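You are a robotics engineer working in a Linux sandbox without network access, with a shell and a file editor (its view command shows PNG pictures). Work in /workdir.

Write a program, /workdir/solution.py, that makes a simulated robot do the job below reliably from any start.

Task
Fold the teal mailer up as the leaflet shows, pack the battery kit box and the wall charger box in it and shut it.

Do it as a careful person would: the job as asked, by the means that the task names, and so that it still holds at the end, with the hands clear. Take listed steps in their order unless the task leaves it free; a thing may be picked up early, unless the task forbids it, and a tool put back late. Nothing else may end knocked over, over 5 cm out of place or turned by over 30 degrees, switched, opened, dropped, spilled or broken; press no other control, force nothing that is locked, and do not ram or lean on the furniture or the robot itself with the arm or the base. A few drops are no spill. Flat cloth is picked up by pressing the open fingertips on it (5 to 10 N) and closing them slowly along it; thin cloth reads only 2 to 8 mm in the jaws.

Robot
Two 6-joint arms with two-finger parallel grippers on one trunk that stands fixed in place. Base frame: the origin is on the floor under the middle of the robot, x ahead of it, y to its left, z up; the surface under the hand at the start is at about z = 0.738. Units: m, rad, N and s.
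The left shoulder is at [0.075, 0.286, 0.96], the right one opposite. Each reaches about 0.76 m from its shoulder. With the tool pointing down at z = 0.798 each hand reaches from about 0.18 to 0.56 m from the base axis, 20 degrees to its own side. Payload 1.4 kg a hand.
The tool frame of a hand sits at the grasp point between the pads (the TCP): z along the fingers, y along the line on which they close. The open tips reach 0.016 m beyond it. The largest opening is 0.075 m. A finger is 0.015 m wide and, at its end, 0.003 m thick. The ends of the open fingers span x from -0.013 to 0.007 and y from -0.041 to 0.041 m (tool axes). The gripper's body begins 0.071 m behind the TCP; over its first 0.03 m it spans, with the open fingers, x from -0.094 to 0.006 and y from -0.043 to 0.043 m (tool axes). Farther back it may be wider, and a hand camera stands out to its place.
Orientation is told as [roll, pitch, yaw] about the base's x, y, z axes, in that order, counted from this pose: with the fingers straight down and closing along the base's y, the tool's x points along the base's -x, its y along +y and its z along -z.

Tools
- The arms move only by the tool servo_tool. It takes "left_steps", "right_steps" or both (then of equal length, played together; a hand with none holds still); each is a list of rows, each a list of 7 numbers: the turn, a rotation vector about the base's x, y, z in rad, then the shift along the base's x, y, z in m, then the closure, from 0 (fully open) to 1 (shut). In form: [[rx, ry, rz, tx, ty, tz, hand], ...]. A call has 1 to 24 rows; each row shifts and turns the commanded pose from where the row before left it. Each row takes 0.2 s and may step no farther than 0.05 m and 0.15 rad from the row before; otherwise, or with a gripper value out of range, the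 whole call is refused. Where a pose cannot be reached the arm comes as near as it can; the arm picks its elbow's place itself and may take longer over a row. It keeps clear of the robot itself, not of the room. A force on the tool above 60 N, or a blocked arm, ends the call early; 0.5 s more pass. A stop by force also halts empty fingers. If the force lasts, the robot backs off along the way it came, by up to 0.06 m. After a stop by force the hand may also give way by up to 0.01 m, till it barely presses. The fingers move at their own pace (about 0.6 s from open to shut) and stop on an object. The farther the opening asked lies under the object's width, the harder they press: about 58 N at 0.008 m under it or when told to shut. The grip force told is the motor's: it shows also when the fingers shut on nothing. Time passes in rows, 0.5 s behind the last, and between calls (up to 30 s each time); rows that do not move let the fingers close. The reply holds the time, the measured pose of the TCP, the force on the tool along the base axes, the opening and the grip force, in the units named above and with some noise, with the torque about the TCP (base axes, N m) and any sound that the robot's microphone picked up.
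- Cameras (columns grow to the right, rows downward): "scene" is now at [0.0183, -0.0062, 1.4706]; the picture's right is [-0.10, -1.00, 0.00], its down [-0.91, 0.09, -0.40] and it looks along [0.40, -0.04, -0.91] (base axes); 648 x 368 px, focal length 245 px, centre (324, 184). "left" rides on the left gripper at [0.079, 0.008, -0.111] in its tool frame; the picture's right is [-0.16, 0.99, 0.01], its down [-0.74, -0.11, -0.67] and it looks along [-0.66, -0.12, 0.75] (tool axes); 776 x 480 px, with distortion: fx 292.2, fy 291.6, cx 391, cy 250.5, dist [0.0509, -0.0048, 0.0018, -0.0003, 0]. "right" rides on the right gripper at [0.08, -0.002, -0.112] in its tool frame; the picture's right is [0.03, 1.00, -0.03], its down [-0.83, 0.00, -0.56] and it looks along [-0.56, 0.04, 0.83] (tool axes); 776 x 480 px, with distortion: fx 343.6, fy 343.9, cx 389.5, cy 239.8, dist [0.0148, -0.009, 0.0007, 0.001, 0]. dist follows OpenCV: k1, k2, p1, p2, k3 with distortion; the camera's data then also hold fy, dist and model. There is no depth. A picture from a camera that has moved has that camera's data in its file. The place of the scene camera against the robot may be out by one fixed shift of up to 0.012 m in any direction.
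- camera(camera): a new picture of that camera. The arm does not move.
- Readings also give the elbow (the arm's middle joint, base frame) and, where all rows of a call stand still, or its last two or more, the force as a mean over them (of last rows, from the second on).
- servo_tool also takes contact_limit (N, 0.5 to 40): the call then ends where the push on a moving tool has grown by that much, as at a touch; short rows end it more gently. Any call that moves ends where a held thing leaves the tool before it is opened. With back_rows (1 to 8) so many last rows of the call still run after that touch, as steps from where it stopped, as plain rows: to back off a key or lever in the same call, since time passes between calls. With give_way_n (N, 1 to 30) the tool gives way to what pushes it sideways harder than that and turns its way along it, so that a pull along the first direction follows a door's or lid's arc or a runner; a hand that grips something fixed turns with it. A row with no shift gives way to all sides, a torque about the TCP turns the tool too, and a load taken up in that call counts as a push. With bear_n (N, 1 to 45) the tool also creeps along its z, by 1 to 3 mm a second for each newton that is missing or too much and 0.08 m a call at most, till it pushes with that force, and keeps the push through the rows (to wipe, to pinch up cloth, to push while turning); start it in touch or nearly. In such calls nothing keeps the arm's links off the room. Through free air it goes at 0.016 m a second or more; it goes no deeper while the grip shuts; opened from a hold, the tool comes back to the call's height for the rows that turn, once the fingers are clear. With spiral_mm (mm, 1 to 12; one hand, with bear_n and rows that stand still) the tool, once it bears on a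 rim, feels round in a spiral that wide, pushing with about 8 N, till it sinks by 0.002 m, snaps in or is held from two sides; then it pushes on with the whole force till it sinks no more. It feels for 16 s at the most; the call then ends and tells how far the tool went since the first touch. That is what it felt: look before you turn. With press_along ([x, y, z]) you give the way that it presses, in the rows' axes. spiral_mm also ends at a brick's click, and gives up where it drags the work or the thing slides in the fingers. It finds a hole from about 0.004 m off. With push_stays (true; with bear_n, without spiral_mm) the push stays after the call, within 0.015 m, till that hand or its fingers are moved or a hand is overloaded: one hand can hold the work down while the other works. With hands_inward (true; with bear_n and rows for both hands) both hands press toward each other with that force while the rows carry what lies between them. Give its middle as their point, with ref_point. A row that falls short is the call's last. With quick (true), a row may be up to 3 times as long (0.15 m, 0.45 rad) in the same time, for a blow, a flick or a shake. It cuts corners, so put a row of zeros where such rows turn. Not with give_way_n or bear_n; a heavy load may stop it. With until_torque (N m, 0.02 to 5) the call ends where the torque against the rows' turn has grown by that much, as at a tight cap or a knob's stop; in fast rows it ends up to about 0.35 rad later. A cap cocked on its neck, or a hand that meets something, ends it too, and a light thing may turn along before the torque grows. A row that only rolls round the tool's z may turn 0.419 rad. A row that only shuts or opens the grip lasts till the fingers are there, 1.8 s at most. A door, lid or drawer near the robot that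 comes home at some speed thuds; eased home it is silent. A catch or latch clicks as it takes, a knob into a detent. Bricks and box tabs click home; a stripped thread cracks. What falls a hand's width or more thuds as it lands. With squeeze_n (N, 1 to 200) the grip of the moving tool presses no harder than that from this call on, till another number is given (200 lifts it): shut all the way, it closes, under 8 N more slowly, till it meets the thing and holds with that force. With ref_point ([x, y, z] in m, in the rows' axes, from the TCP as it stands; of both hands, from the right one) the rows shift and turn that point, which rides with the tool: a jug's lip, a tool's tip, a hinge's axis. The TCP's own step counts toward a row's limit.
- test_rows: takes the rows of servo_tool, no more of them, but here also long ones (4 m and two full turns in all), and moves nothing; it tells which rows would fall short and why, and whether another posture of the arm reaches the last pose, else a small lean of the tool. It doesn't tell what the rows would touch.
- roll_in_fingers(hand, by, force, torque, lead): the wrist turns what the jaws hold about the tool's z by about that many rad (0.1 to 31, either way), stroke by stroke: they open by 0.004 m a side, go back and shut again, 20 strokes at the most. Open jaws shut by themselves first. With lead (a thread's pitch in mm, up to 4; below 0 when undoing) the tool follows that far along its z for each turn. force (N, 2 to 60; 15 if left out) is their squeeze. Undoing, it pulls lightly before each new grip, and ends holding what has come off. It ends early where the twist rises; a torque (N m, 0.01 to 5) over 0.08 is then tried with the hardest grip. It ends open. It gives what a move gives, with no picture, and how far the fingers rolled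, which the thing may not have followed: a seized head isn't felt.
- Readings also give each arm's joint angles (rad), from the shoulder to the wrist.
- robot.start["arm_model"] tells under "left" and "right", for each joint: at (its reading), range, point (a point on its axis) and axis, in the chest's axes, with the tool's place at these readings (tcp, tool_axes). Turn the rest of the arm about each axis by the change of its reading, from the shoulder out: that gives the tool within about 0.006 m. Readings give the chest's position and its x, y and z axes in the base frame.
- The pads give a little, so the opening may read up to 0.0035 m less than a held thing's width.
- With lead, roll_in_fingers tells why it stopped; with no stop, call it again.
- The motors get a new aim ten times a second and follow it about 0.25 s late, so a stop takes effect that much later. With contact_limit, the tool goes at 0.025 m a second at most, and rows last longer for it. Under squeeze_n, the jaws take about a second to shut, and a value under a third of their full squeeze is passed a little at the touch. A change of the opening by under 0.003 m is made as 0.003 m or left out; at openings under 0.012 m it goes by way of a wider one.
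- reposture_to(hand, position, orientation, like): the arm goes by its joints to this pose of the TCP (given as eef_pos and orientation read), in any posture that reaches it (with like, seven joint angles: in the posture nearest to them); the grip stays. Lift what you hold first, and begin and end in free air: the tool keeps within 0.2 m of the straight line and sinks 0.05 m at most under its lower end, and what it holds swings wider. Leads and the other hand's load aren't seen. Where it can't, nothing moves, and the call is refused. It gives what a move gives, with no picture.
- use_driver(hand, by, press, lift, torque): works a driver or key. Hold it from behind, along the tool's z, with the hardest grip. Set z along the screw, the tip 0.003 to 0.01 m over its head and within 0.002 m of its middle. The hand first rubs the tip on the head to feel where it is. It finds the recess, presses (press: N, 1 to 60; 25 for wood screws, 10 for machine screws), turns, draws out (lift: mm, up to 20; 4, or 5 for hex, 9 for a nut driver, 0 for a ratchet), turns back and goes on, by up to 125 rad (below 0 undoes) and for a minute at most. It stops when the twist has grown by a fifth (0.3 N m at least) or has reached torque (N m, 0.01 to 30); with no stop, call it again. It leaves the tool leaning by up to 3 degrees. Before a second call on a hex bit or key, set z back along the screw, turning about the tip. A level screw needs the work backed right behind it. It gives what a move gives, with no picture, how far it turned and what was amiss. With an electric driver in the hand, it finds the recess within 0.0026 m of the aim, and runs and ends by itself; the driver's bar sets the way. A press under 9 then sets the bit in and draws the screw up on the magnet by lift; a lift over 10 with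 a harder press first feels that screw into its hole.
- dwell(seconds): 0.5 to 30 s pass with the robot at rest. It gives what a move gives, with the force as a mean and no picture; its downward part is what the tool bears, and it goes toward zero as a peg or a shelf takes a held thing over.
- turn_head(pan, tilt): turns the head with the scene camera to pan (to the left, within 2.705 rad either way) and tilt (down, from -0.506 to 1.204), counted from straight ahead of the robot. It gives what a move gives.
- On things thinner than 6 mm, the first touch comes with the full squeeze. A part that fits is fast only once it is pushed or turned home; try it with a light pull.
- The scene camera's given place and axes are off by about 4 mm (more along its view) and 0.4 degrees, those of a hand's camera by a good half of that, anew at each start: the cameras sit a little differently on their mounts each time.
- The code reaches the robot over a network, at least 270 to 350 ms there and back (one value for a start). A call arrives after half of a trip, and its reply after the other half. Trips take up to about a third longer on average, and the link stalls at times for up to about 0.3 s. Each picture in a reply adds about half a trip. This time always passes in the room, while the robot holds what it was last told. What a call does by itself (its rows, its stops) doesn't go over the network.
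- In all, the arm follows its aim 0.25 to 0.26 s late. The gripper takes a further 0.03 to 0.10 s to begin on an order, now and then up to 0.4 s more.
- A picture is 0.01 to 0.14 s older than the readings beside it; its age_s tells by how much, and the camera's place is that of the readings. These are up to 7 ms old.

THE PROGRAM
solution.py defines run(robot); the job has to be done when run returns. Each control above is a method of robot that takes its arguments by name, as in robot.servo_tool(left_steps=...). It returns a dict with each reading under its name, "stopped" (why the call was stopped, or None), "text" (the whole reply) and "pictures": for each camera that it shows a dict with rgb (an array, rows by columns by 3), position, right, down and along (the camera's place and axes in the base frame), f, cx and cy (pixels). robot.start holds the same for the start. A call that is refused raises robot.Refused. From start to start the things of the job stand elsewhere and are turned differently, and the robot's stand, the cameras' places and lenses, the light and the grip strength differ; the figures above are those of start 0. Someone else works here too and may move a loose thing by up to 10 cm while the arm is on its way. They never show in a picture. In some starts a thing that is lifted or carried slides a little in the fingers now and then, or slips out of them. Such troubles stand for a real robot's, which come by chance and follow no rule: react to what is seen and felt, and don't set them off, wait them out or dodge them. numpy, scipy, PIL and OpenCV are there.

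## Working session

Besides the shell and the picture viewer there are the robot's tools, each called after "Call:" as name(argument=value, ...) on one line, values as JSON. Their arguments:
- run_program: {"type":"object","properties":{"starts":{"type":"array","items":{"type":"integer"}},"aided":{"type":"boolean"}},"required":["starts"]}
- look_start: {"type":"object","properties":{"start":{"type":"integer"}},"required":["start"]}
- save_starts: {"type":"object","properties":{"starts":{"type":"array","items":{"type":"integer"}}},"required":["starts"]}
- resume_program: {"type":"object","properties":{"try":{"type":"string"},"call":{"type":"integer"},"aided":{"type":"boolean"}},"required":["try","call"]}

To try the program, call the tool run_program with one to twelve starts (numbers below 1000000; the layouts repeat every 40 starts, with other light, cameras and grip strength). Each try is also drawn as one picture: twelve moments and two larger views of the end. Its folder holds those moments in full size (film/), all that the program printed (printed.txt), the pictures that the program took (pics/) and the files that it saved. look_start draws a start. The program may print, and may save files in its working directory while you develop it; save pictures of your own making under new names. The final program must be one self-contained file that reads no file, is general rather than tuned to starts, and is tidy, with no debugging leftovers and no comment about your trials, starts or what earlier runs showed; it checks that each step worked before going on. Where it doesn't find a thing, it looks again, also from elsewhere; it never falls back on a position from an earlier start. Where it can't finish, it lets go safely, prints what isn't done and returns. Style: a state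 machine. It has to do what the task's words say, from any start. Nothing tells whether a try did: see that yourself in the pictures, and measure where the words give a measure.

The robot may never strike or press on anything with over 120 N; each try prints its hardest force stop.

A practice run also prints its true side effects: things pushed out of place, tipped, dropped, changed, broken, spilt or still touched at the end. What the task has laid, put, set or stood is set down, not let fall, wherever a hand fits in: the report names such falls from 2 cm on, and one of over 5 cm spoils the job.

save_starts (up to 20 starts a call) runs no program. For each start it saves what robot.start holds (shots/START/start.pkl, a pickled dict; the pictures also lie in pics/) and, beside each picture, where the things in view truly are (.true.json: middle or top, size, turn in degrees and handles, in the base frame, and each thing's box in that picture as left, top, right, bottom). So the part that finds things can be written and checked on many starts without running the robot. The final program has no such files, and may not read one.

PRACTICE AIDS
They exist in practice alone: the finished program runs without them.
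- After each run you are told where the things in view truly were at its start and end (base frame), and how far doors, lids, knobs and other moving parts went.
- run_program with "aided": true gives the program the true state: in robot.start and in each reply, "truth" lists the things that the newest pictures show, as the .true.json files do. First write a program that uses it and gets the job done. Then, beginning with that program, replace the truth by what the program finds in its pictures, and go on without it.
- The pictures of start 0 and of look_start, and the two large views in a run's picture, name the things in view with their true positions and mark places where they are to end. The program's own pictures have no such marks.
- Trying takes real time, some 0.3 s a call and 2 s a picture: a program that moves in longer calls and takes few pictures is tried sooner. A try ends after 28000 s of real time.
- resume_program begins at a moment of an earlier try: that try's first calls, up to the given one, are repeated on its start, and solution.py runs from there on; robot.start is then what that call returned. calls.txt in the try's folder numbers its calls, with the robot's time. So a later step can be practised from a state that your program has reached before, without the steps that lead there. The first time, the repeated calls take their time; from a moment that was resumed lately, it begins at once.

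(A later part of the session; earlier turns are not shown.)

```bash
cd /workdir && cat src/g_plan.py src/m_job.py
```

```text
# ---------------------------------------------------------------- keeping clear

FROM_TIP = np.hypot(*fingers(0)[:, [0, 2]].T)
COARSE = np.r_[0:len(FROM_TIP):3, -54:0]


class Picks:
    """Hands out a motion's free figures: each its usual value, moved within its range by the next deviation."""

    def __init__(self, deviations=()):
        self.deviations = deviations
        self.values = []

    def __call__(self, usual, spread):
        k = len(self.values)
        self.values.append(usual + spread * np.tanh(self.deviations[k] if k < len(self.deviations) else 0))
        return self.values[-1]


@dataclass
class Path:
    hand: str
    stops: list
    joints: list
    bodies: list
    lacks: np.ndarray
    values: list


class Planner:
    """Fits motions to the arms' reach and to the room that there is, and finds the ways between them."""

    def __init__(self, arms):
        self.arms = arms
        self.table = 0.74
        self.things = {}
        self.random = np.random.default_rng(0)

    def bodies(self, hand, q=None, opening=None, push=(0, 0, 0), at=(0, 0, 0)):
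        """An arm where it truly is, and where the robot's own check for collisions has it."""
        arm = self.arms[hand]
        if q is None:
            q, opening, push = arm.goal_q, arm.opening, arm.push
        return arm.balls(q, opening), arm.balls(q, opening, push, at)

    @staticmethod
    def lack_between(one, other):
        return 0.014 - min(ball_gap(a[COARSE], b[COARSE]) for a, b in zip(one, other))

    def lacks(self, bodies, mailer, touch=(), clasp=()):
        """How much room is lacking towards the mailer, the table, the robot's deck and the other things."""
        balls = bodies[0]
        depth = np.r_[FROM_TIP, np.full(len(balls) - len(FROM_TIP), 0.1)]
        free = 0.004 + 0.08 * np.minimum(depth, 0.1)
        near = np.minimum(free, 0.3 * (depth - 0.04))
        wanted = np.array([near - (name in clasp) if name in touch else free for name in NAMES + ["table"]])
        lack = wanted - np.vstack([mailer.gaps(balls), balls[:, 2] - balls[:, 3] - self.table])
        return np.array([lack[:-1].max(), lack[-1].max(), max(0.012 - deck_gap(balls), 0.024 - deck_gap(bodies[1])),
                         max((-thing.gap(balls + np.outer(free, [0, 0, 0, 1]))
                              for name, thing in self.things.items() if name not in touch), default=-1)])

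    def trace(self, hand, motion, deviations=(), old=None, only=None):
        """The path for these deviations; with an old path, only some of its stops are worked out anew."""
        arm, picks = self.arms[hand], Picks(deviations)
        stops = motion(picks, hand)
        found = list(zip(old.joints, old.bodies, old.lacks)) if old else [None] * len(stops)
        for k in only if old else range(len(stops)):
            stop = stops[k]
            q, beyond = arm.reach(stop.pose)
            bodies = self.bodies(hand, q, stop.opening, stop.force, stop.at)
            found[k] = q, bodies, np.r_[beyond, self.lacks(bodies, stop.mailer, stop.touch, stop.clasp)]
        joints, bodies, lacks = zip(*found)
        return Path(hand, stops, joints, bodies, np.array(lacks), picks.values)

    def lacks_of(self, paths, only=None):
        """All lacks of the paths, the last being those of the still hand at each stop of the moving one."""
        work, holder = paths[0], paths[-1]
        still = holder.bodies[-1] if paths[1:] else self.bodies(OTHER[work.hand])
        between = np.full(len(work.stops), -1.0)
        for k in range(len(work.stops)) if only is None else only:
            stop = work.stops[k]
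            between[k] = self.lack_between(work.bodies[k], still) + 0.002 * np.hypot(*stop.force[:2])
            if paths[1:] and stop.held:
                between[k] = max(between[k], self.lacks(still, stop.mailer, holder.stops[-1].touch)[0])
        return np.concatenate([path.lacks.ravel() for path in paths] + [between])

    def fit(self, motions, scatter=0.0, rounds=8):
        """Paths for a motion of one hand or of each; the first moves while the second stays at its end.

        Gives the paths and the largest lack of room or reach in m."""
        def traced(x):
            paths = [self.trace(*motion, x[owner == k]) for k, motion in enumerate(motions.items())]
            return paths, self.lacks_of(paths)

        def misfit(x, lacks):
            return np.r_[np.maximum(lacks, 0) / 0.0015, x]

        counts = []
        for hand, motion in motions.items():
            motion(picks := Picks(), hand)
            counts.append(len(picks.values))
        owner = np.repeat(range(len(counts)), counts)
        x = self.random.normal(0, scatter, len(owner))
        paths, lacks = traced(x)
        for _ in range(rounds):
            if lacks.max() < 0.001:
                break
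            now, slopes = misfit(x, lacks), []
            pairs = np.flatnonzero(lacks[-len(paths[0].stops):] > -0.001)
            for k, step in zip(owner, 0.05 * np.eye(len(x))):
                path, near = paths[k], list(paths)
                only = {*np.flatnonzero(path.lacks.max(1) > -0.001), *([len(path.stops) - 1] if k else pairs)}
                near[k] = self.trace(path.hand, motions[path.hand], (x + step)[owner == k], path, only)
                slopes.append((misfit(x + step, self.lacks_of(near, pairs)) - now) / 0.05)
            slopes = np.array(slopes)
            for damping in (0.3, 3, 20, 150):
                step = np.clip(np.linalg.solve(slopes @ slopes.T + damping * np.eye(len(x)), -slopes @ now), -0.7, 0.7)
                tried = traced(x + step)
                if np.linalg.norm(misfit(x + step, tried[1])) < 0.99 * np.linalg.norm(now):
                    x, (paths, lacks) = x + step, tried
                    break
            else:
                break
        paths[0].between, paths[0].cost = lacks[-len(paths[0].stops):], np.linalg.norm(misfit(x, lacks))
        return paths, lacks.max()

    def route(self, hand, goal, opening, mailer):
        """Joint angles to pass through on the way to the goal, or None."""
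        arm, other = self.arms[hand], self.bodies(OTHER[hand])

        def lack(q):
            balls, aimed = self.bodies(hand, q, opening)
            if arm.cargo:
                balls = np.vstack([carry(arm.true_tcp(q, arm.way) @ TIP, arm.cargo.balls()), balls])
            return max(self.lacks((balls, aimed), mailer).max(), self.lack_between((balls, aimed), other))

        def span(a, b):
            return np.linalg.norm((a - b) * [0.45, 0.45, 0.4, 0.25, 0.2, 0.1])

        def clear(a, b):
            steps = np.linspace(a, b, 2 + int(span(a, b) / 0.012))[1:]
            for q in [*steps[::-4], *steps]:
                allowed = max(-0.012, *(slack - 0.15 * span(q, end) for end, slack in ends))
                if lack(q) > allowed:
                    return False
            return True

        nodes = [arm.goal_q, goal]
        ends = [(q, max(lack(q), 0) + 0.003) for q in nodes]
        if self.lack_between(self.bodies(hand, goal, opening), other) > 0.01:
            return None
        for q in nodes[:2]:
            tips = arm.true_tcp(q, arm.way) @ TIP
            for up, back, out in ((0.05, 0, 0), (0, 0.05, 0), (0.1, 0.02, 0), (0.02, 0.1, 0), (0.06, 0.03, 0.1),
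                                  (0.17, 0.03, 0), (0.12, 0.03, 0.2)):
                nodes.append(arm.solve(pose([0, SIDE[hand] * out, up]) @ tips @ pose([0, 0, -back]), q, margin=0.15)[0])
        nodes.append(arm.rest)
        nodes += [np.clip(nodes[k % len(nodes)] + self.random.normal(0, 0.25, 6), arm.low + 0.15, arm.high - 0.15)
                  for k in range(34)]
        queue, reached = [(0, 0, [0])], set()
        while queue:
            _, length, way = heapq.heappop(queue)
            if way[-1] in reached or (way[1:] and not clear(nodes[way[-2]], nodes[way[-1]])):
                continue
            if way[-1] == 1:
                return [nodes[k] for k in way[1:]]
            reached.add(way[-1])
            for k in set(range(len(nodes))) - reached:
                further = length + span(nodes[way[-1]], nodes[k]) + 0.01
                heapq.heappush(queue, (further + 1.3 * span(nodes[k], goal), further, way + [k]))
        print("plan: no route", hand, [(q.round(2).tolist(), round(s, 4)) for q, s in ends], len(reached))
        return None

# ---------------------------------------------------------------- the job

class Job:
    def __init__(self, robot):
        self.rig = Rig(robot)
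        self.arms = self.rig.arms
        self.planner = Planner(self.arms)
        self.box = None
        self.mailer = None

    def plan(self, motions):
        """Fit the motions to the room; where that is tight, try from other figures too."""
        best = self.planner.fit(motions)
        for _ in range(3):
            if best[1] > 0.004:
                best = min(best, self.planner.fit(motions, 0.6), key=lambda fit: fit[1])
        tell(best)
        if best[1] > 0.012:
            raise Trouble("there is no room for a motion")
        return best[0]

    def travel(self, goals, openings):
        """Bring the arms to these joint angles and openings, one after the other."""
        def go(hand, q):
            arm = self.arms[hand]
            room = self.planner.lacks(self.planner.bodies(hand, arm.goal_q, openings[hand]), self.mailer).max() < 0.002
            for opening in [openings[hand]] * int(room) + [arm.opening]:
                route = self.planner.route(hand, q, opening, self.mailer)
                if route:
                    self.rig.open_to(hand, opening)
                    self.rig.swing({hand: route})
                    self.rig.open_to(hand, openings[hand])
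                    return True
            return False

        waiting = [hand for hand, q in goals.items() if not go(hand, q)]
        if waiting and (waiting[1:] or len(goals) == 1) and not np.any(self.arms[OTHER[waiting[0]]].push):
            openings.setdefault(OTHER[waiting[0]], 0.0)
            go(OTHER[waiting[0]], self.arms[OTHER[waiting[0]]].rest)
        if not all(go(hand, goals[hand]) for hand in waiting):
            raise Trouble("an arm finds no free way")

    def approach(self, paths):
        self.travel({path.hand: path.joints[0] for path in paths}, {path.hand: path.stops[0].opening for path in paths})

    def follow(self, path, first=1, last=None, holder=None):
        """Go along a part of a path; the holding hand braces against the push."""
        stops = path.stops[first:last]
        cuts = [0] + [k + 1 for k, stop in enumerate(stops[:-1]) if stop.exact or stop.tell] + [len(stops)]
        for a, b in zip(cuts, cuts[1:]):
            moves = {path.hand: stops[a:b]}
            if holder:
                held = holder.stops[-1]
                moves[holder.hand] = [replace(held, force=held.force - np.multiply(stop.force, [0.5, 0.5, 0]))
                                      for stop in stops[a:b]]
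            self.rig.move(moves)
            if stops[b - 1].exact and np.any(stops[b - 1].force):
                self.rig.press_on(path.hand)
            elif stops[b - 1].exact:
                self.rig.settle([path.hand])
            if stops[b - 1].tell: show(self, "at", [path.hand])

    def fold(self, hand, motion, hold):
        work, holder = self.plan({hand: motion, OTHER[hand]: hold})
        self.approach([holder, work])
        self.follow(holder)
        self.follow(work, holder=holder)
        self.let_go(holder)
        return sync(self, work.stops[-1].mailer)

    def move_carton(self, hand, carton, goal, height):
        rig, arm = self.rig, self.arms[hand]
        path, = self.plan({hand: partial(shift_carton, self.mailer, carton, goal, height)})
        over, _, around, above, there = path.stops
        self.approach([path])
        self.follow(path, last=3)
        rig.open_to(hand, 0, squeeze_n=12)
        show(self, "grip %.1f" % rig.robot.last.get(hand + "_finger_force", 0), [hand])
        del self.planner.things[carton.name]
        arm.cargo = replace(carton, place=inv(around.pose) @ carton.place)
        rig.move({hand: [replace(over, opening=0)]})
        self.travel({hand: path.joints[3]}, {hand: 0})
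        rig.settle([hand])
        rig.move({hand: [there.shifted(0.012 * EZ, opening=0)]})
        rig.settle([hand])
        rig.move({hand: [there.shifted(-0.001 * EZ, opening=0, speed=0.03)]})
        show(self, "down %.1f" % rig.robot.last.get(hand + "_finger_force", 0), [hand])
        rig.open_to(hand, there.opening, squeeze_n=200)
        arm.cargo = None
        self.planner.things[carton.name] = replace(carton, place=goal)
        rig.move({hand: [above]})

    def let_go(self, holder):
        self.rig.move({holder.hand: holder.stops[-2::-1]})

    def find_blank(self):
        rig = self.rig
        rig.swing({hand: [self.arms[hand].rest] for hand in HANDS})
        rig.call("turn_head", pan=0.2, tilt=1.05)
        view = rig.look("scene")
        box, score = search_blank(view, 0.74)
        spread = np.r_[0.05, 0.05, 0.02, 0.05, 0.05, 0.05]
        camera, cov, count = camera_over_blank(view, inv(box) @ view.pose, spread, (10, 5, 3))
        box = view.pose @ inv(camera)
        self.box = pose(box[:3, 3], rotv(np.arctan2(box[1, 0], box[0, 0]) * EZ))
        spread = np.r_[np.full(3, 0.01), np.full(3, 0.005)]
        camera, cov, count = camera_over_blank(view, inv(self.box) @ view.pose, spread, (5, 3, 3))
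        rig.scene_fix = inv(view.pose) @ self.box @ camera
        print("blank", score, count, self.box[:3, 3])

    def survey_poses(self, hand):
        """Joint angles from which the hand's camera sees much of the blank, spread over the working space."""
        arm, side, out = self.arms[hand], SIDE[hand], []
        for x, y, z, turn, tilt, roll in ((-0.02, 0.06, 0.19, 0, -5, 0), (-0.10, 0.20, 0.09, 30, 15, 15), (0.10, 0.20, 0.10, -50, 20, -10),
                                          (0.14, 0.03, 0.12, -20, 0, 20), (0.04, -0.08, 0.10, 60, 0, -20), (-0.10, -0.06, 0.09, 20, 15, 0), (-0.06, 0.08, 0.08, -70, -10, 0)):
            for shrink in (0, 0.04, 0.08, 0.12, 0.16, 0.2):
                p = apply(self.box, [x, side * y, z])
                away = p[:2] - arm.points[0, :2]
                p[:2] -= unit(away) * shrink * np.sign(np.linalg.norm(away) - 0.35)
                p[0] = max(p[0], 0.28)
                bearing = np.arctan2(away[1], away[0])
                target = pose(p, attitude(bearing / DEG + side * turn, tilt + 100 * shrink, side * roll))
                q, miss = arm.solve(target, np.array([-side * bearing, 0.5, 1.5, 1.0, 1.57, 0]))
                if miss < 1e-3 and q[2] > 0.6 and arm.chain(q)[1][3:, 0].min() > 0.22:
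                    out.append(q)
                    break
        return out

    def calibrate(self):
        rig = self.rig
        for hand in HANDS:
            arm = self.arms[hand]
            arm.opening = 0.0
            for q in self.survey_poses(hand):
                rig.swing({hand: [q]})
                view = rig.look(hand)
                first = len(arm.sightings) < 1
                spread = np.r_[np.full(3, 0.02), np.full(3, 0.1 if first else 0.05)]
                camera, cov, count = camera_over_blank(view, inv(self.box) @ view.pose, spread, (70, 40, 20, 10, 5, 4)[0 if first else 1:])
                if count > 70:
                    whiten = np.linalg.inv(np.linalg.cholesky(2 * cov + np.diag(np.repeat([0.0005, 0.0015], 3) ** 2)))
                    arm.sightings.append((arm.q, arm.way, arm.load(arm.q), self.box @ camera, whiten))
                    fit = arm.calibrate()
                print(hand, count, np.round(gap(view.pose, self.box @ camera)[0] / MM, 1), np.round(gap(arm.goal, arm.tip)[0] / MM, 1), np.round((arm.q-arm.goal_q)*1000))
            print(np.round(fit, 1))
            rig.swing({hand: [self.arms[hand].rest]})
```

```bash
cd /workdir && cat src/h_folds.py
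```

```text
# ---------------------------------------------------------------- motions of one hand
# Each is told for the right hand, in the mailer's axes, in mm, degrees and N, and is mirrored for the left.

SPRING_BACK = (10, 55, 95, 138, 180), (0, 20, 46, 75, 105)


def kept(angle):
    """The angle that a fresh crease springs back to."""
    return np.interp(angle, *SPRING_BACK)


def bend_for(angle):
    return np.interp(angle, *SPRING_BACK[::-1])


def tips_at(m, hand, point, heading, tilt, roll, offset=0.0):
    mirror = -SIDE[hand]
    return pose(point, m.level @ attitude(mirror * heading, tilt, mirror * roll)) @ pose([0, mirror * offset * MM, 0])


def against(m, panel, face, tips, opening=0.0, also=()):
    """The pose shifted along a panel's normal until the fingers just touch its inner (1) or outer (-1) face."""
    balls = carry(tips, fingers(opening))
    beyond, height = (a[[NAMES.index(name) for name in (panel, *also)]] for a in m.locate(balls[:, :3]))
    depth = (balls[:, 3] + HALF_CARD - face * height - 3 * beyond).max()
    return pose(m.vector(panel, 0, 0, face * depth)) @ tips


def hold_down(m, panel, spot, turn, pick, hand, opening=0.0, force=18.0):
    """Press a lying panel onto the table. The spot and the turn are pairs of usual value and range."""
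    x, y, heading, tilt, roll = (pick(*figure) for figure in (*spot, *turn))
    tips = tips_at(m, hand, m.point(panel, x, SIDE[hand] * y), heading, tilt, roll)
    down = Stop(against(m, panel, 1, tips, opening), opening, mailer=m, touch=(panel, "table"), speed=0.05)
    return [down.shifted(0.035 * EZ), down, replace(down, force=-force * EZ)]


def lift_edge(bend, panel, edge, hinge, turn, offset, goal, pick, hand, leeway=25):
    """Press one pad against the edge of a lying panel and lift it by friction, so that its crease keeps an angle."""
    m = bend(0)
    heading, tilt, roll = turn[0], pick(turn[1], 20), turn[2]
    along = pick(0, leeway) * PANELS[panel].axis[:2]
    axle = m.point("base", *(hinge + along), -1)
    out = unit(m.point(panel, *(edge + along), -1) - axle)
    radius = np.linalg.norm(np.subtract(edge, hinge))

    def stop(angle, beyond, opening=30.0, inward=0.0, upward=0.0, stays=None):
        ray, lift = (np.cos(a * DEG) * out + np.sin(a * DEG) * EZ for a in (angle, angle + 90))
        tips = tips_at(m, hand, axle + (radius + beyond) * MM * ray, heading, tilt, roll, offset * 15)
        return Stop(tips, opening, upward * lift - inward * ray, bend(stays or angle), (panel, "table"), speed=0.05)

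    rest = kept(goal - 3)
    return [stop(0, -2, 46).shifted(0.025 * EZ), stop(0, -2, 46).shifted(0.006 * EZ, exact=True), stop(0, -2, 46), stop(0, -2, 46, 0, -1), stop(0, -2, 36, 0, -1),
            stop(0, -3, 36, 9, -5), replace(stop(0, -3, 30, 9, -5), pause=2),
            *(stop(angle, -3, 30, 10, 2) for angle in np.linspace(900 / radius, goal, 4)),
            stop((goal + rest) / 2, -2, 30, 5), stop(rest, -1, 30, 2), stop(rest, 20)]


def tip_base(m, pick, hand):
    """Lift the front edge, so that the base turns about the back wall's crease and stays off the table."""
    y = SIDE[hand] * 45
    return lift_edge(lambda a: m.bent({"back": a}, "back"), "front", (-135.5, y), (66.4, y), (90, 10, -10), -1, 32,
                     pick, hand)


def raise_front(m, pick, hand):
    """With one finger under the front edge, tip the base well up; once it is pressed flat, bring the wall up."""
    y, tilt, roll = SIDE[hand] * pick(45, 30), pick(22, 20), pick(-38, 6)
    flat = m.lying().bent({"back": max(m.angles["back"], 17)})

    def stop(now, x, force=0.0, lean=0.0, **changes):
        point = now.point("front", x, y, -1.5)
        point[2] = max(point[2] - 0.012 * (not lean), flat.place[2, 3] + 0.003)
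        tips = tips_at(m, hand, point, 90, tilt, roll + lean, -WIDE / 2)
        return replace(Stop(tips, WIDE, now.vector("front", 0, 0, force), now, ("front", "table"), speed=0.06), **changes)

    def tipped(angle, x, force=0.0, **changes):
        return stop(m.bent({"back": angle}, "back"), x, force, held=False, **changes)

    def raised(angle, x, force=0.0, **changes):
        return stop(flat.bent({"front": angle}), x, force, np.interp(angle, [30, 80], [1, 18]), **changes)

    start, sprung = m.angles["back"], flat.bent({"front": 50})
    return [tipped(start, -152).shifted(0.03 * EZ), tipped(start, -147, exact=True), tipped(start, -130),
            tipped(max(start, 12), -122, 2), tipped(30, -118, 3), tipped(54, -116, 3, tell=True), tipped(35, -116),
            tipped(16, -114),
            raised(35, -120, 5), raised(60, -120, 5), raised(90, -118, 4, tell=True),
            raised(60, -120), raised(38, -124, mailer=sprung), raised(36, -154, mailer=sprung)]


def push_over(m, crease, panel, knots, goal, moment, hand, leave, flex={}, rest=None):
    """Lead a panel round a crease to the goal with shut fingers, and let it spring back.

    Each knot gives an angle, the spot on the panel and the hand's turn there. The hand comes and goes by the
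    shift leave, in the panel's axes. Other creases flex meanwhile by the angles given."""
    start = m.angles[crease]
    rest = rest or max(start, kept(goal))
    angles, *columns = np.array(knots, float).T

    def stop(angle, load=0.0):
        now = m.bent({crease: angle} | {name: m.angles[name] + by(angle) * load for name, by in flex.items()})
        x, y, *turn = (np.interp(angle, angles, column) for column in columns)
        y *= SIDE[hand]
        tips = against(now, panel, -1, tips_at(m, hand, now.point(panel, x, y), *turn),
                       also=[name for name in flex if PANELS[name].parent == panel])
        lever = (np.r_[x, y, 0] * MM - PANELS[crease].crease) @ PANELS[crease].out
        return Stop(tips, 0, now.vector(panel, 0, 0, load * moment / lever), now, (panel, *flex))

    def off(at):
        near = at.shifted(at.mailer.vector(panel, 0, 0, -0.008))
        return [near, near.shifted(at.mailer.vector(panel, leave[0], SIDE[hand] * leave[1], 0) * MM, touch=())]

    there = [stop(angle, np.interp(angle, [start, bend_for(start) + 1, bend_for(start) + 12], [0, 0.4, 1]))
             for angle in (*np.linspace(start, goal - 8, 6), goal)]
    there[-1].exact = there[-1].tell = True
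    for t in there: t.tell = t.tell or 'ear' in crease
    back = [stop(angle) for angle in np.linspace(goal, rest - 8, 4)[1:]]
    away = off(back[-1])
    away[-1].mailer = m.bent({crease: rest})
    return off(there[0])[::-1] + there + back + away


def crease_front(m, goal, pick, hand):
    y, heading, tilt = pick(-35, 12), pick(90, 30), pick(20, 20)
    knots = (45, -120, y, heading, tilt, pick(-25, 20)), (150, -114, y, heading, tilt, pick(-12, 20))
    return push_over(m, "front", "front", knots, goal, 0.28, hand, (-35, 0))


def raise_back(m, pick, hand):
    knots = ((20, pick(203, 20), pick(134, 5), pick(3, 30), pick(17, 25), pick(61, 12)),
             (80, pick(180, 10), pick(108, 15), pick(18, 30), pick(5, 25), pick(63, 20)))
    return push_over(m, "back", hand + " wing", knots, 100, 0.35, hand, (0, 60),
                     {"lid": lambda a: 6, hand + " wing": lambda a: 6})


def crease_back(m, goal, pick, hand):
    knots = ((44, pick(190, 20), pick(122, 10), pick(10, 30), pick(12, 25), pick(65, 12)),
             (95, pick(152, 6), pick(88, 6), pick(22, 30), pick(0, 25), pick(60, 20)),
             (150, pick(148, 6), pick(86, 6), pick(15, 40), pick(0, 25), pick(35, 25)))
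    return push_over(m, "back", "lid", knots, goal, 0.34, hand, (0, 80),
                     {"lid": lambda a: 3, hand + " wing": lambda a: 0, hand + " back ear": lambda a: 0})


def stand_back(m, pick, hand):
    spot = pick(195, 25), pick(125, 12), pick(12, 30), pick(10, 25), pick(62, 20)
    return push_over(m, "back", hand + " wing", [(0, *spot)], 93, 0.1, hand, (0, 60),
                     {"lid": lambda a: 2, hand + " wing": lambda a: 2}, 87)


def twist_front_ear(m, goal, pick, hand):
    """Take the ear from above and turn it in; the hand keeps the limp wall in place."""
    ear, tilt, first = hand + " front ear", pick(0, 15), max(m.angles[hand + " front ear"], pick(15, 15))

    def stop(angle, opening, wall=84.0, facing=None, **changes):
        now = m.bent({ear: angle, "front": wall})
        turn = rotv((wall - 90) * DEG * EY) @ attitude(SIDE[hand] * (90 - (facing or angle)), tilt)
        tips = pose(now.point(ear, -111, SIDE[hand] * 146), m.level @ turn)
        return Stop(tips, opening, mailer=now, touch=(ear, "front"), **changes)

    around, sprung = stop(m.angles[ear], 40, m.angles["front"], first), stop(92, 36)
    return [around.shifted(0.035 * EZ, exact=True), around, replace(around, opening=0, pause=2),
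            *(stop(angle, 0) for angle in np.linspace(first, goal, 7)[:-1]), stop(goal, 0, tell=True, pause=4),
            stop(125, 0), stop(92, 0), sprung, sprung.shifted(0.035 * EZ, mailer=m.bent({ear: kept(goal)}))]


def crease_back_ear(m, goal, pick, hand):
    knots = ((0, pick(83, 3), 148, pick(3, 50), pick(5, 30), pick(50, 25)),
             (75, pick(83, 3), 145, pick(10, 60), pick(35, 25), pick(28, 35)),
             (150, pick(83, 3), 145, pick(48, 60), pick(35, 25), pick(-15, 35)))
    return push_over(m, hand + " back ear", hand + " back ear", knots, goal, 0.04, hand, (pick(20, 30), 28),
                     {"back": lambda a: np.interp(a, [30, 150], [6, -14])})


def lift_side(m, pick, hand):
    inner, y = hand + " inner", SIDE[hand]
    return lift_edge(lambda a: m.bent({inner: a}), inner, (0, y * 249), (0, y * 184.3), (0, 15, 10), 1, 48, pick, hand, 8)


def side_parts(side):
    return [f"{side} {name}" for name in ("outer", "top", "inner", "front ear", "back ear")]


def latch(m, hand, x, tilt):
    """Squeeze the foot of the doubled wall shut, then press its top down with the palm till the tabs click."""
    def stop(z, opening, force=0.0, **changes):
        tips = tips_at(m, hand, m.point("base", x, SIDE[hand] * 105, z), 0, tilt, 0)
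        return Stop(tips, opening, -force * EZ, m, (*side_parts(hand), "base", "table", "front"), side_parts(hand), speed=0.05,
                    at=(0.015, 0, -0.085), **changes)

    return [stop(12, 0, 3, pause=3, tell=True), stop(12, 8.5, 3, pause=2, tell=True),
            stop(11, 8.5, 42, pause=8, tell=True), stop(10, 16, 42, pause=6, tell=True), stop(13, 16), stop(13, 44, tell=True), stop(95, 44)]


def fold_side(m, pick, hand):
    """Stand the side up with shut fingers; then one finger rolls the inner wall over while the other backs the outer."""
    outer, top, inner = (f"{hand} {name}" for name in ("outer", "top", "inner"))
    side, x, first, last, lean = SIDE[hand], pick(12, 8), pick(18, 25), pick(33, 3), pick(55, 8)
    touch = (outer, top, inner, hand + " front ear", hand + " back ear", "table")

    def shape(up, over):
        return m.bent({outer: up, top: (crest := np.interp(over, [0, 45, 90, 145, 180], [0, 20, 55, 78, 85])), inner: over - crest})

    def pushed(up, over, y, force, opening=0.0, roll=lean, **changes):
        now = shape(up, over)
        tips = tips_at(m, hand, now.point(inner, x, side * y), 0, np.interp(up, [0, 90], [first, last]), roll, -opening / 2)
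        tips = against(now, inner, -1, tips, opening)
        tips[2, 3] = max(tips[2, 3], m.place[2, 3] + 0.002)
        return Stop(tips, opening, now.vector(inner, 0, 0, force), now, touch, speed=0.06, **changes)

    def pinched(over, back, front, **changes):
        now = shape(90, over)
        a, b = now.point(outer, x, side * back, -1.5), now.point(inner, x, side * front, -1.5)
        roll = np.arcsin(unit(b - a)[2]) / DEG
        return Stop(tips_at(m, hand, (a + b) / 2, 0, last, roll), np.linalg.norm(b - a) / MM, -3 * EZ, now, touch, speed=0.05, **changes)

    up, over = m.angles[outer], m.angles[top] + m.angles[inner]
    before = pushed(up, over, 264, 0)
    before.pose[2, 3] = m.place[2, 3] + 0.003
    return [before.shifted(0.03 * EZ), replace(before, exact=True), pushed(up, over, 241, 0), pushed(up + 6, 28, 233, 0.5),
            pushed(18, 32, 227, 1.5), pushed(40, 30, 227, 1.5), pushed(62, 30, 227, 1.5), pushed(80, 30, 227, 1.5, 0, 50, tell=True),
            pushed(85, 35, 227, 1.5, 62, 50, pause=2),
            pushed(88, 55, 227, 1.5, 62, 48, tell=True), pushed(89, 80, 227, 2, 62, 45), 
            pinched(105, 135, 230), pinched(125, 131, 235), pinched(140, 127, 240), pinched(150, 123, 244, tell=True, pause=1),
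            *latch(shape(90, 180), hand, x, last)]


def hold_wall(m, pick, hand):
    """Pinch the finished side wall and press it onto the table."""
    tips = tips_at(m, hand, m.point("base", pick(-30, 18), SIDE[hand] * 105, pick(42, 10)), 0, pick(25, 25), 0)
    around = Stop(tips, 32, mailer=m, touch=side_parts(hand))
    shut = replace(around, opening=4, clasp=around.touch)
    return [around.shifted(0.05 * EZ), around, shut, replace(shut, force=-12 * EZ)]


def twist(m, hand, panel, spot, upright, turn, states):
    """Pinch a panel at a spot, lead it through the states and let go. The turn is the hand's in the upright state."""
    spot = spot[0], SIDE[hand] * spot[1]
    hold = inv(upright.frames[panel]) @ tips_at(m, hand, upright.point(panel, *spot), *turn)
    shut = [Stop(now.frames[panel] @ hold, 0, mailer=now, touch=(panel,)) for now in map(m.bent, states)]
    around = shut[0].shifted(m.point(panel, *spot) - shut[0].pose[:3, 3], opening=40, mailer=m)
    end = replace(shut[-1], opening=36)
    farthest = max(shut, key=lambda stop: stop.mailer.angles[panel])
    farthest.pause, farthest.tell = 4, True
    return [around.shifted(-0.035 * around.pose[:3, 2], exact=True), around, replace(around, opening=0, pause=2), *shut,
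            end, end.shifted(-0.035 * end.pose[:3, 2])]


def twist_wing(m, pick, hand):
    wing, lid = hand + " wing", pick(3, 8)
    return twist(m, hand, wing, (pick(222, 10), 138), m.bent({wing: 0, "lid": 90 - m.angles["back"]}),
                 (90, pick(50, 20), 0), [{wing: angle, "lid": lid} for angle in (pick(20, 12), 45, 70, 90, 108, 80, 55)])


def twist_flap(m, pick, hand):
    lean = pick(-15, 12)
    states = ((3, pick(22, 10)), (0, 45), (lean / 2, 70), (lean, 92), (lean, 115), (0, 85), (8, 62))
    return twist(m, hand, "flap", (307, pick(45, 25)), m.bent({"flap": 0, "lid": 90 - m.angles["back"]}),
                 (0, 0, pick(10, 35)), [{"lid": lid, "flap": flap} for lid, flap in states])


def lead_wings(m, pick, hand):
    """Together with the other hand: press the wings in and bring the lid down till they are between the side walls."""
    wing, turn = hand + " wing", (pick(15, 30), pick(10, 25), pick(58, 18))

    def stop(lid, angle, force=1.5, **changes):
        now = m.bent({"lid": lid, "left wing": angle, "right wing": angle})
        tips = against(now, wing, -1, tips_at(m, hand, now.point(wing, 228, SIDE[hand] * 133), *turn))
        return Stop(tips, 0, now.vector(wing, 0, 0, force), now, (wing,), speed=0.06, held=False, **changes)

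    lid, out = m.angles["lid"], m.vector("base", 0, SIDE[hand], 0)
    first, last = stop(lid, m.angles[wing], 0), stop(60, 89, 0)
    return [first.shifted(m.vector(wing, 0, 0, -0.025)), first.shifted(m.vector(wing, 0, 0, -0.012), exact=True),
            stop(lid, 75), stop(min(lid, 10), 100, tell=True), stop(25, 100), stop(42, 100), stop(60, 100, tell=True), last,
            last.shifted(0.03 * out + 0.01 * EZ)]


def tuck_flap(m, pick, hand):
    """One finger bends the flap in while the other brings the lid down and presses it shut."""
    y, tilt, shut = SIDE[hand] * pick(25, 35), pick(15, 25), 180 - m.angles["back"]

    def stop(above, flap, **changes):
        now = m.bent({"lid": shut - above, "flap": flap})
        a, b = now.point("lid", 235, y, -1.5), now.point("flap", 298, y, -1.5)
        tips = tips_at(m, hand, (a + b) / 2, 90, tilt, np.arcsin(unit(a - b)[2]) / DEG * -1)
        return Stop(tips, np.linalg.norm(b - a) / MM, mailer=now, touch=("lid", "flap"), speed=0.05, **changes)

    def pressed(above, force=0.0, **changes):
        now = m.bent({"lid": shut - above, "flap": 95})
        tips = tips_at(m, hand, now.point("lid", 235, y, -1.5), 90, tilt, -8 - above, 25)
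        return Stop(tips, 50, -force * EZ, now, ("lid", "flap", "front"), speed=0.05, **changes)

    above, flap = shut - m.angles["lid"], m.angles["flap"]
    first, last = stop(above, flap), pressed(0)
    return [first.shifted(0.035 * EZ), first.shifted(0.012 * EZ, exact=True), first, stop((above + 38) / 2, 85, tell=True), stop(36, 116, pause=2, tell=True),
            stop(28, 116), stop(19, 116, tell=True), pressed(14, 3), pressed(7, 5, tell=True), pressed(0, 10, pause=3, tell=True), last, last.shifted(0.04 * EZ)]


def shift_carton(m, carton, goal, height, pick, hand):
    """Go down beside a carton, and later down to its goal from the height given. The hand heads along their x."""
    tilt = pick(15, 40)
    low = max(0.005 + 0.005 * np.sin(abs(tilt) * DEG), carton.size[2] - 0.017)
    hold = pose([0.006 * np.tan(tilt * DEG) - 0.003, 0, low], attitude(0, tilt))
    around = Stop(carton.place @ hold, WIDE, mailer=m, touch=(carton.name, "table"), speed=0.06)
    there = replace(around, pose=goal @ hold, opening=carton.size[1] / MM + 8, touch=(*CARTONS, *NAMES, "table"))
    return [around.shifted(0.05 * EZ), around.shifted(0.032 * EZ, exact=True), replace(around, exact=True),
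            there.shifted(height * EZ), there]
```

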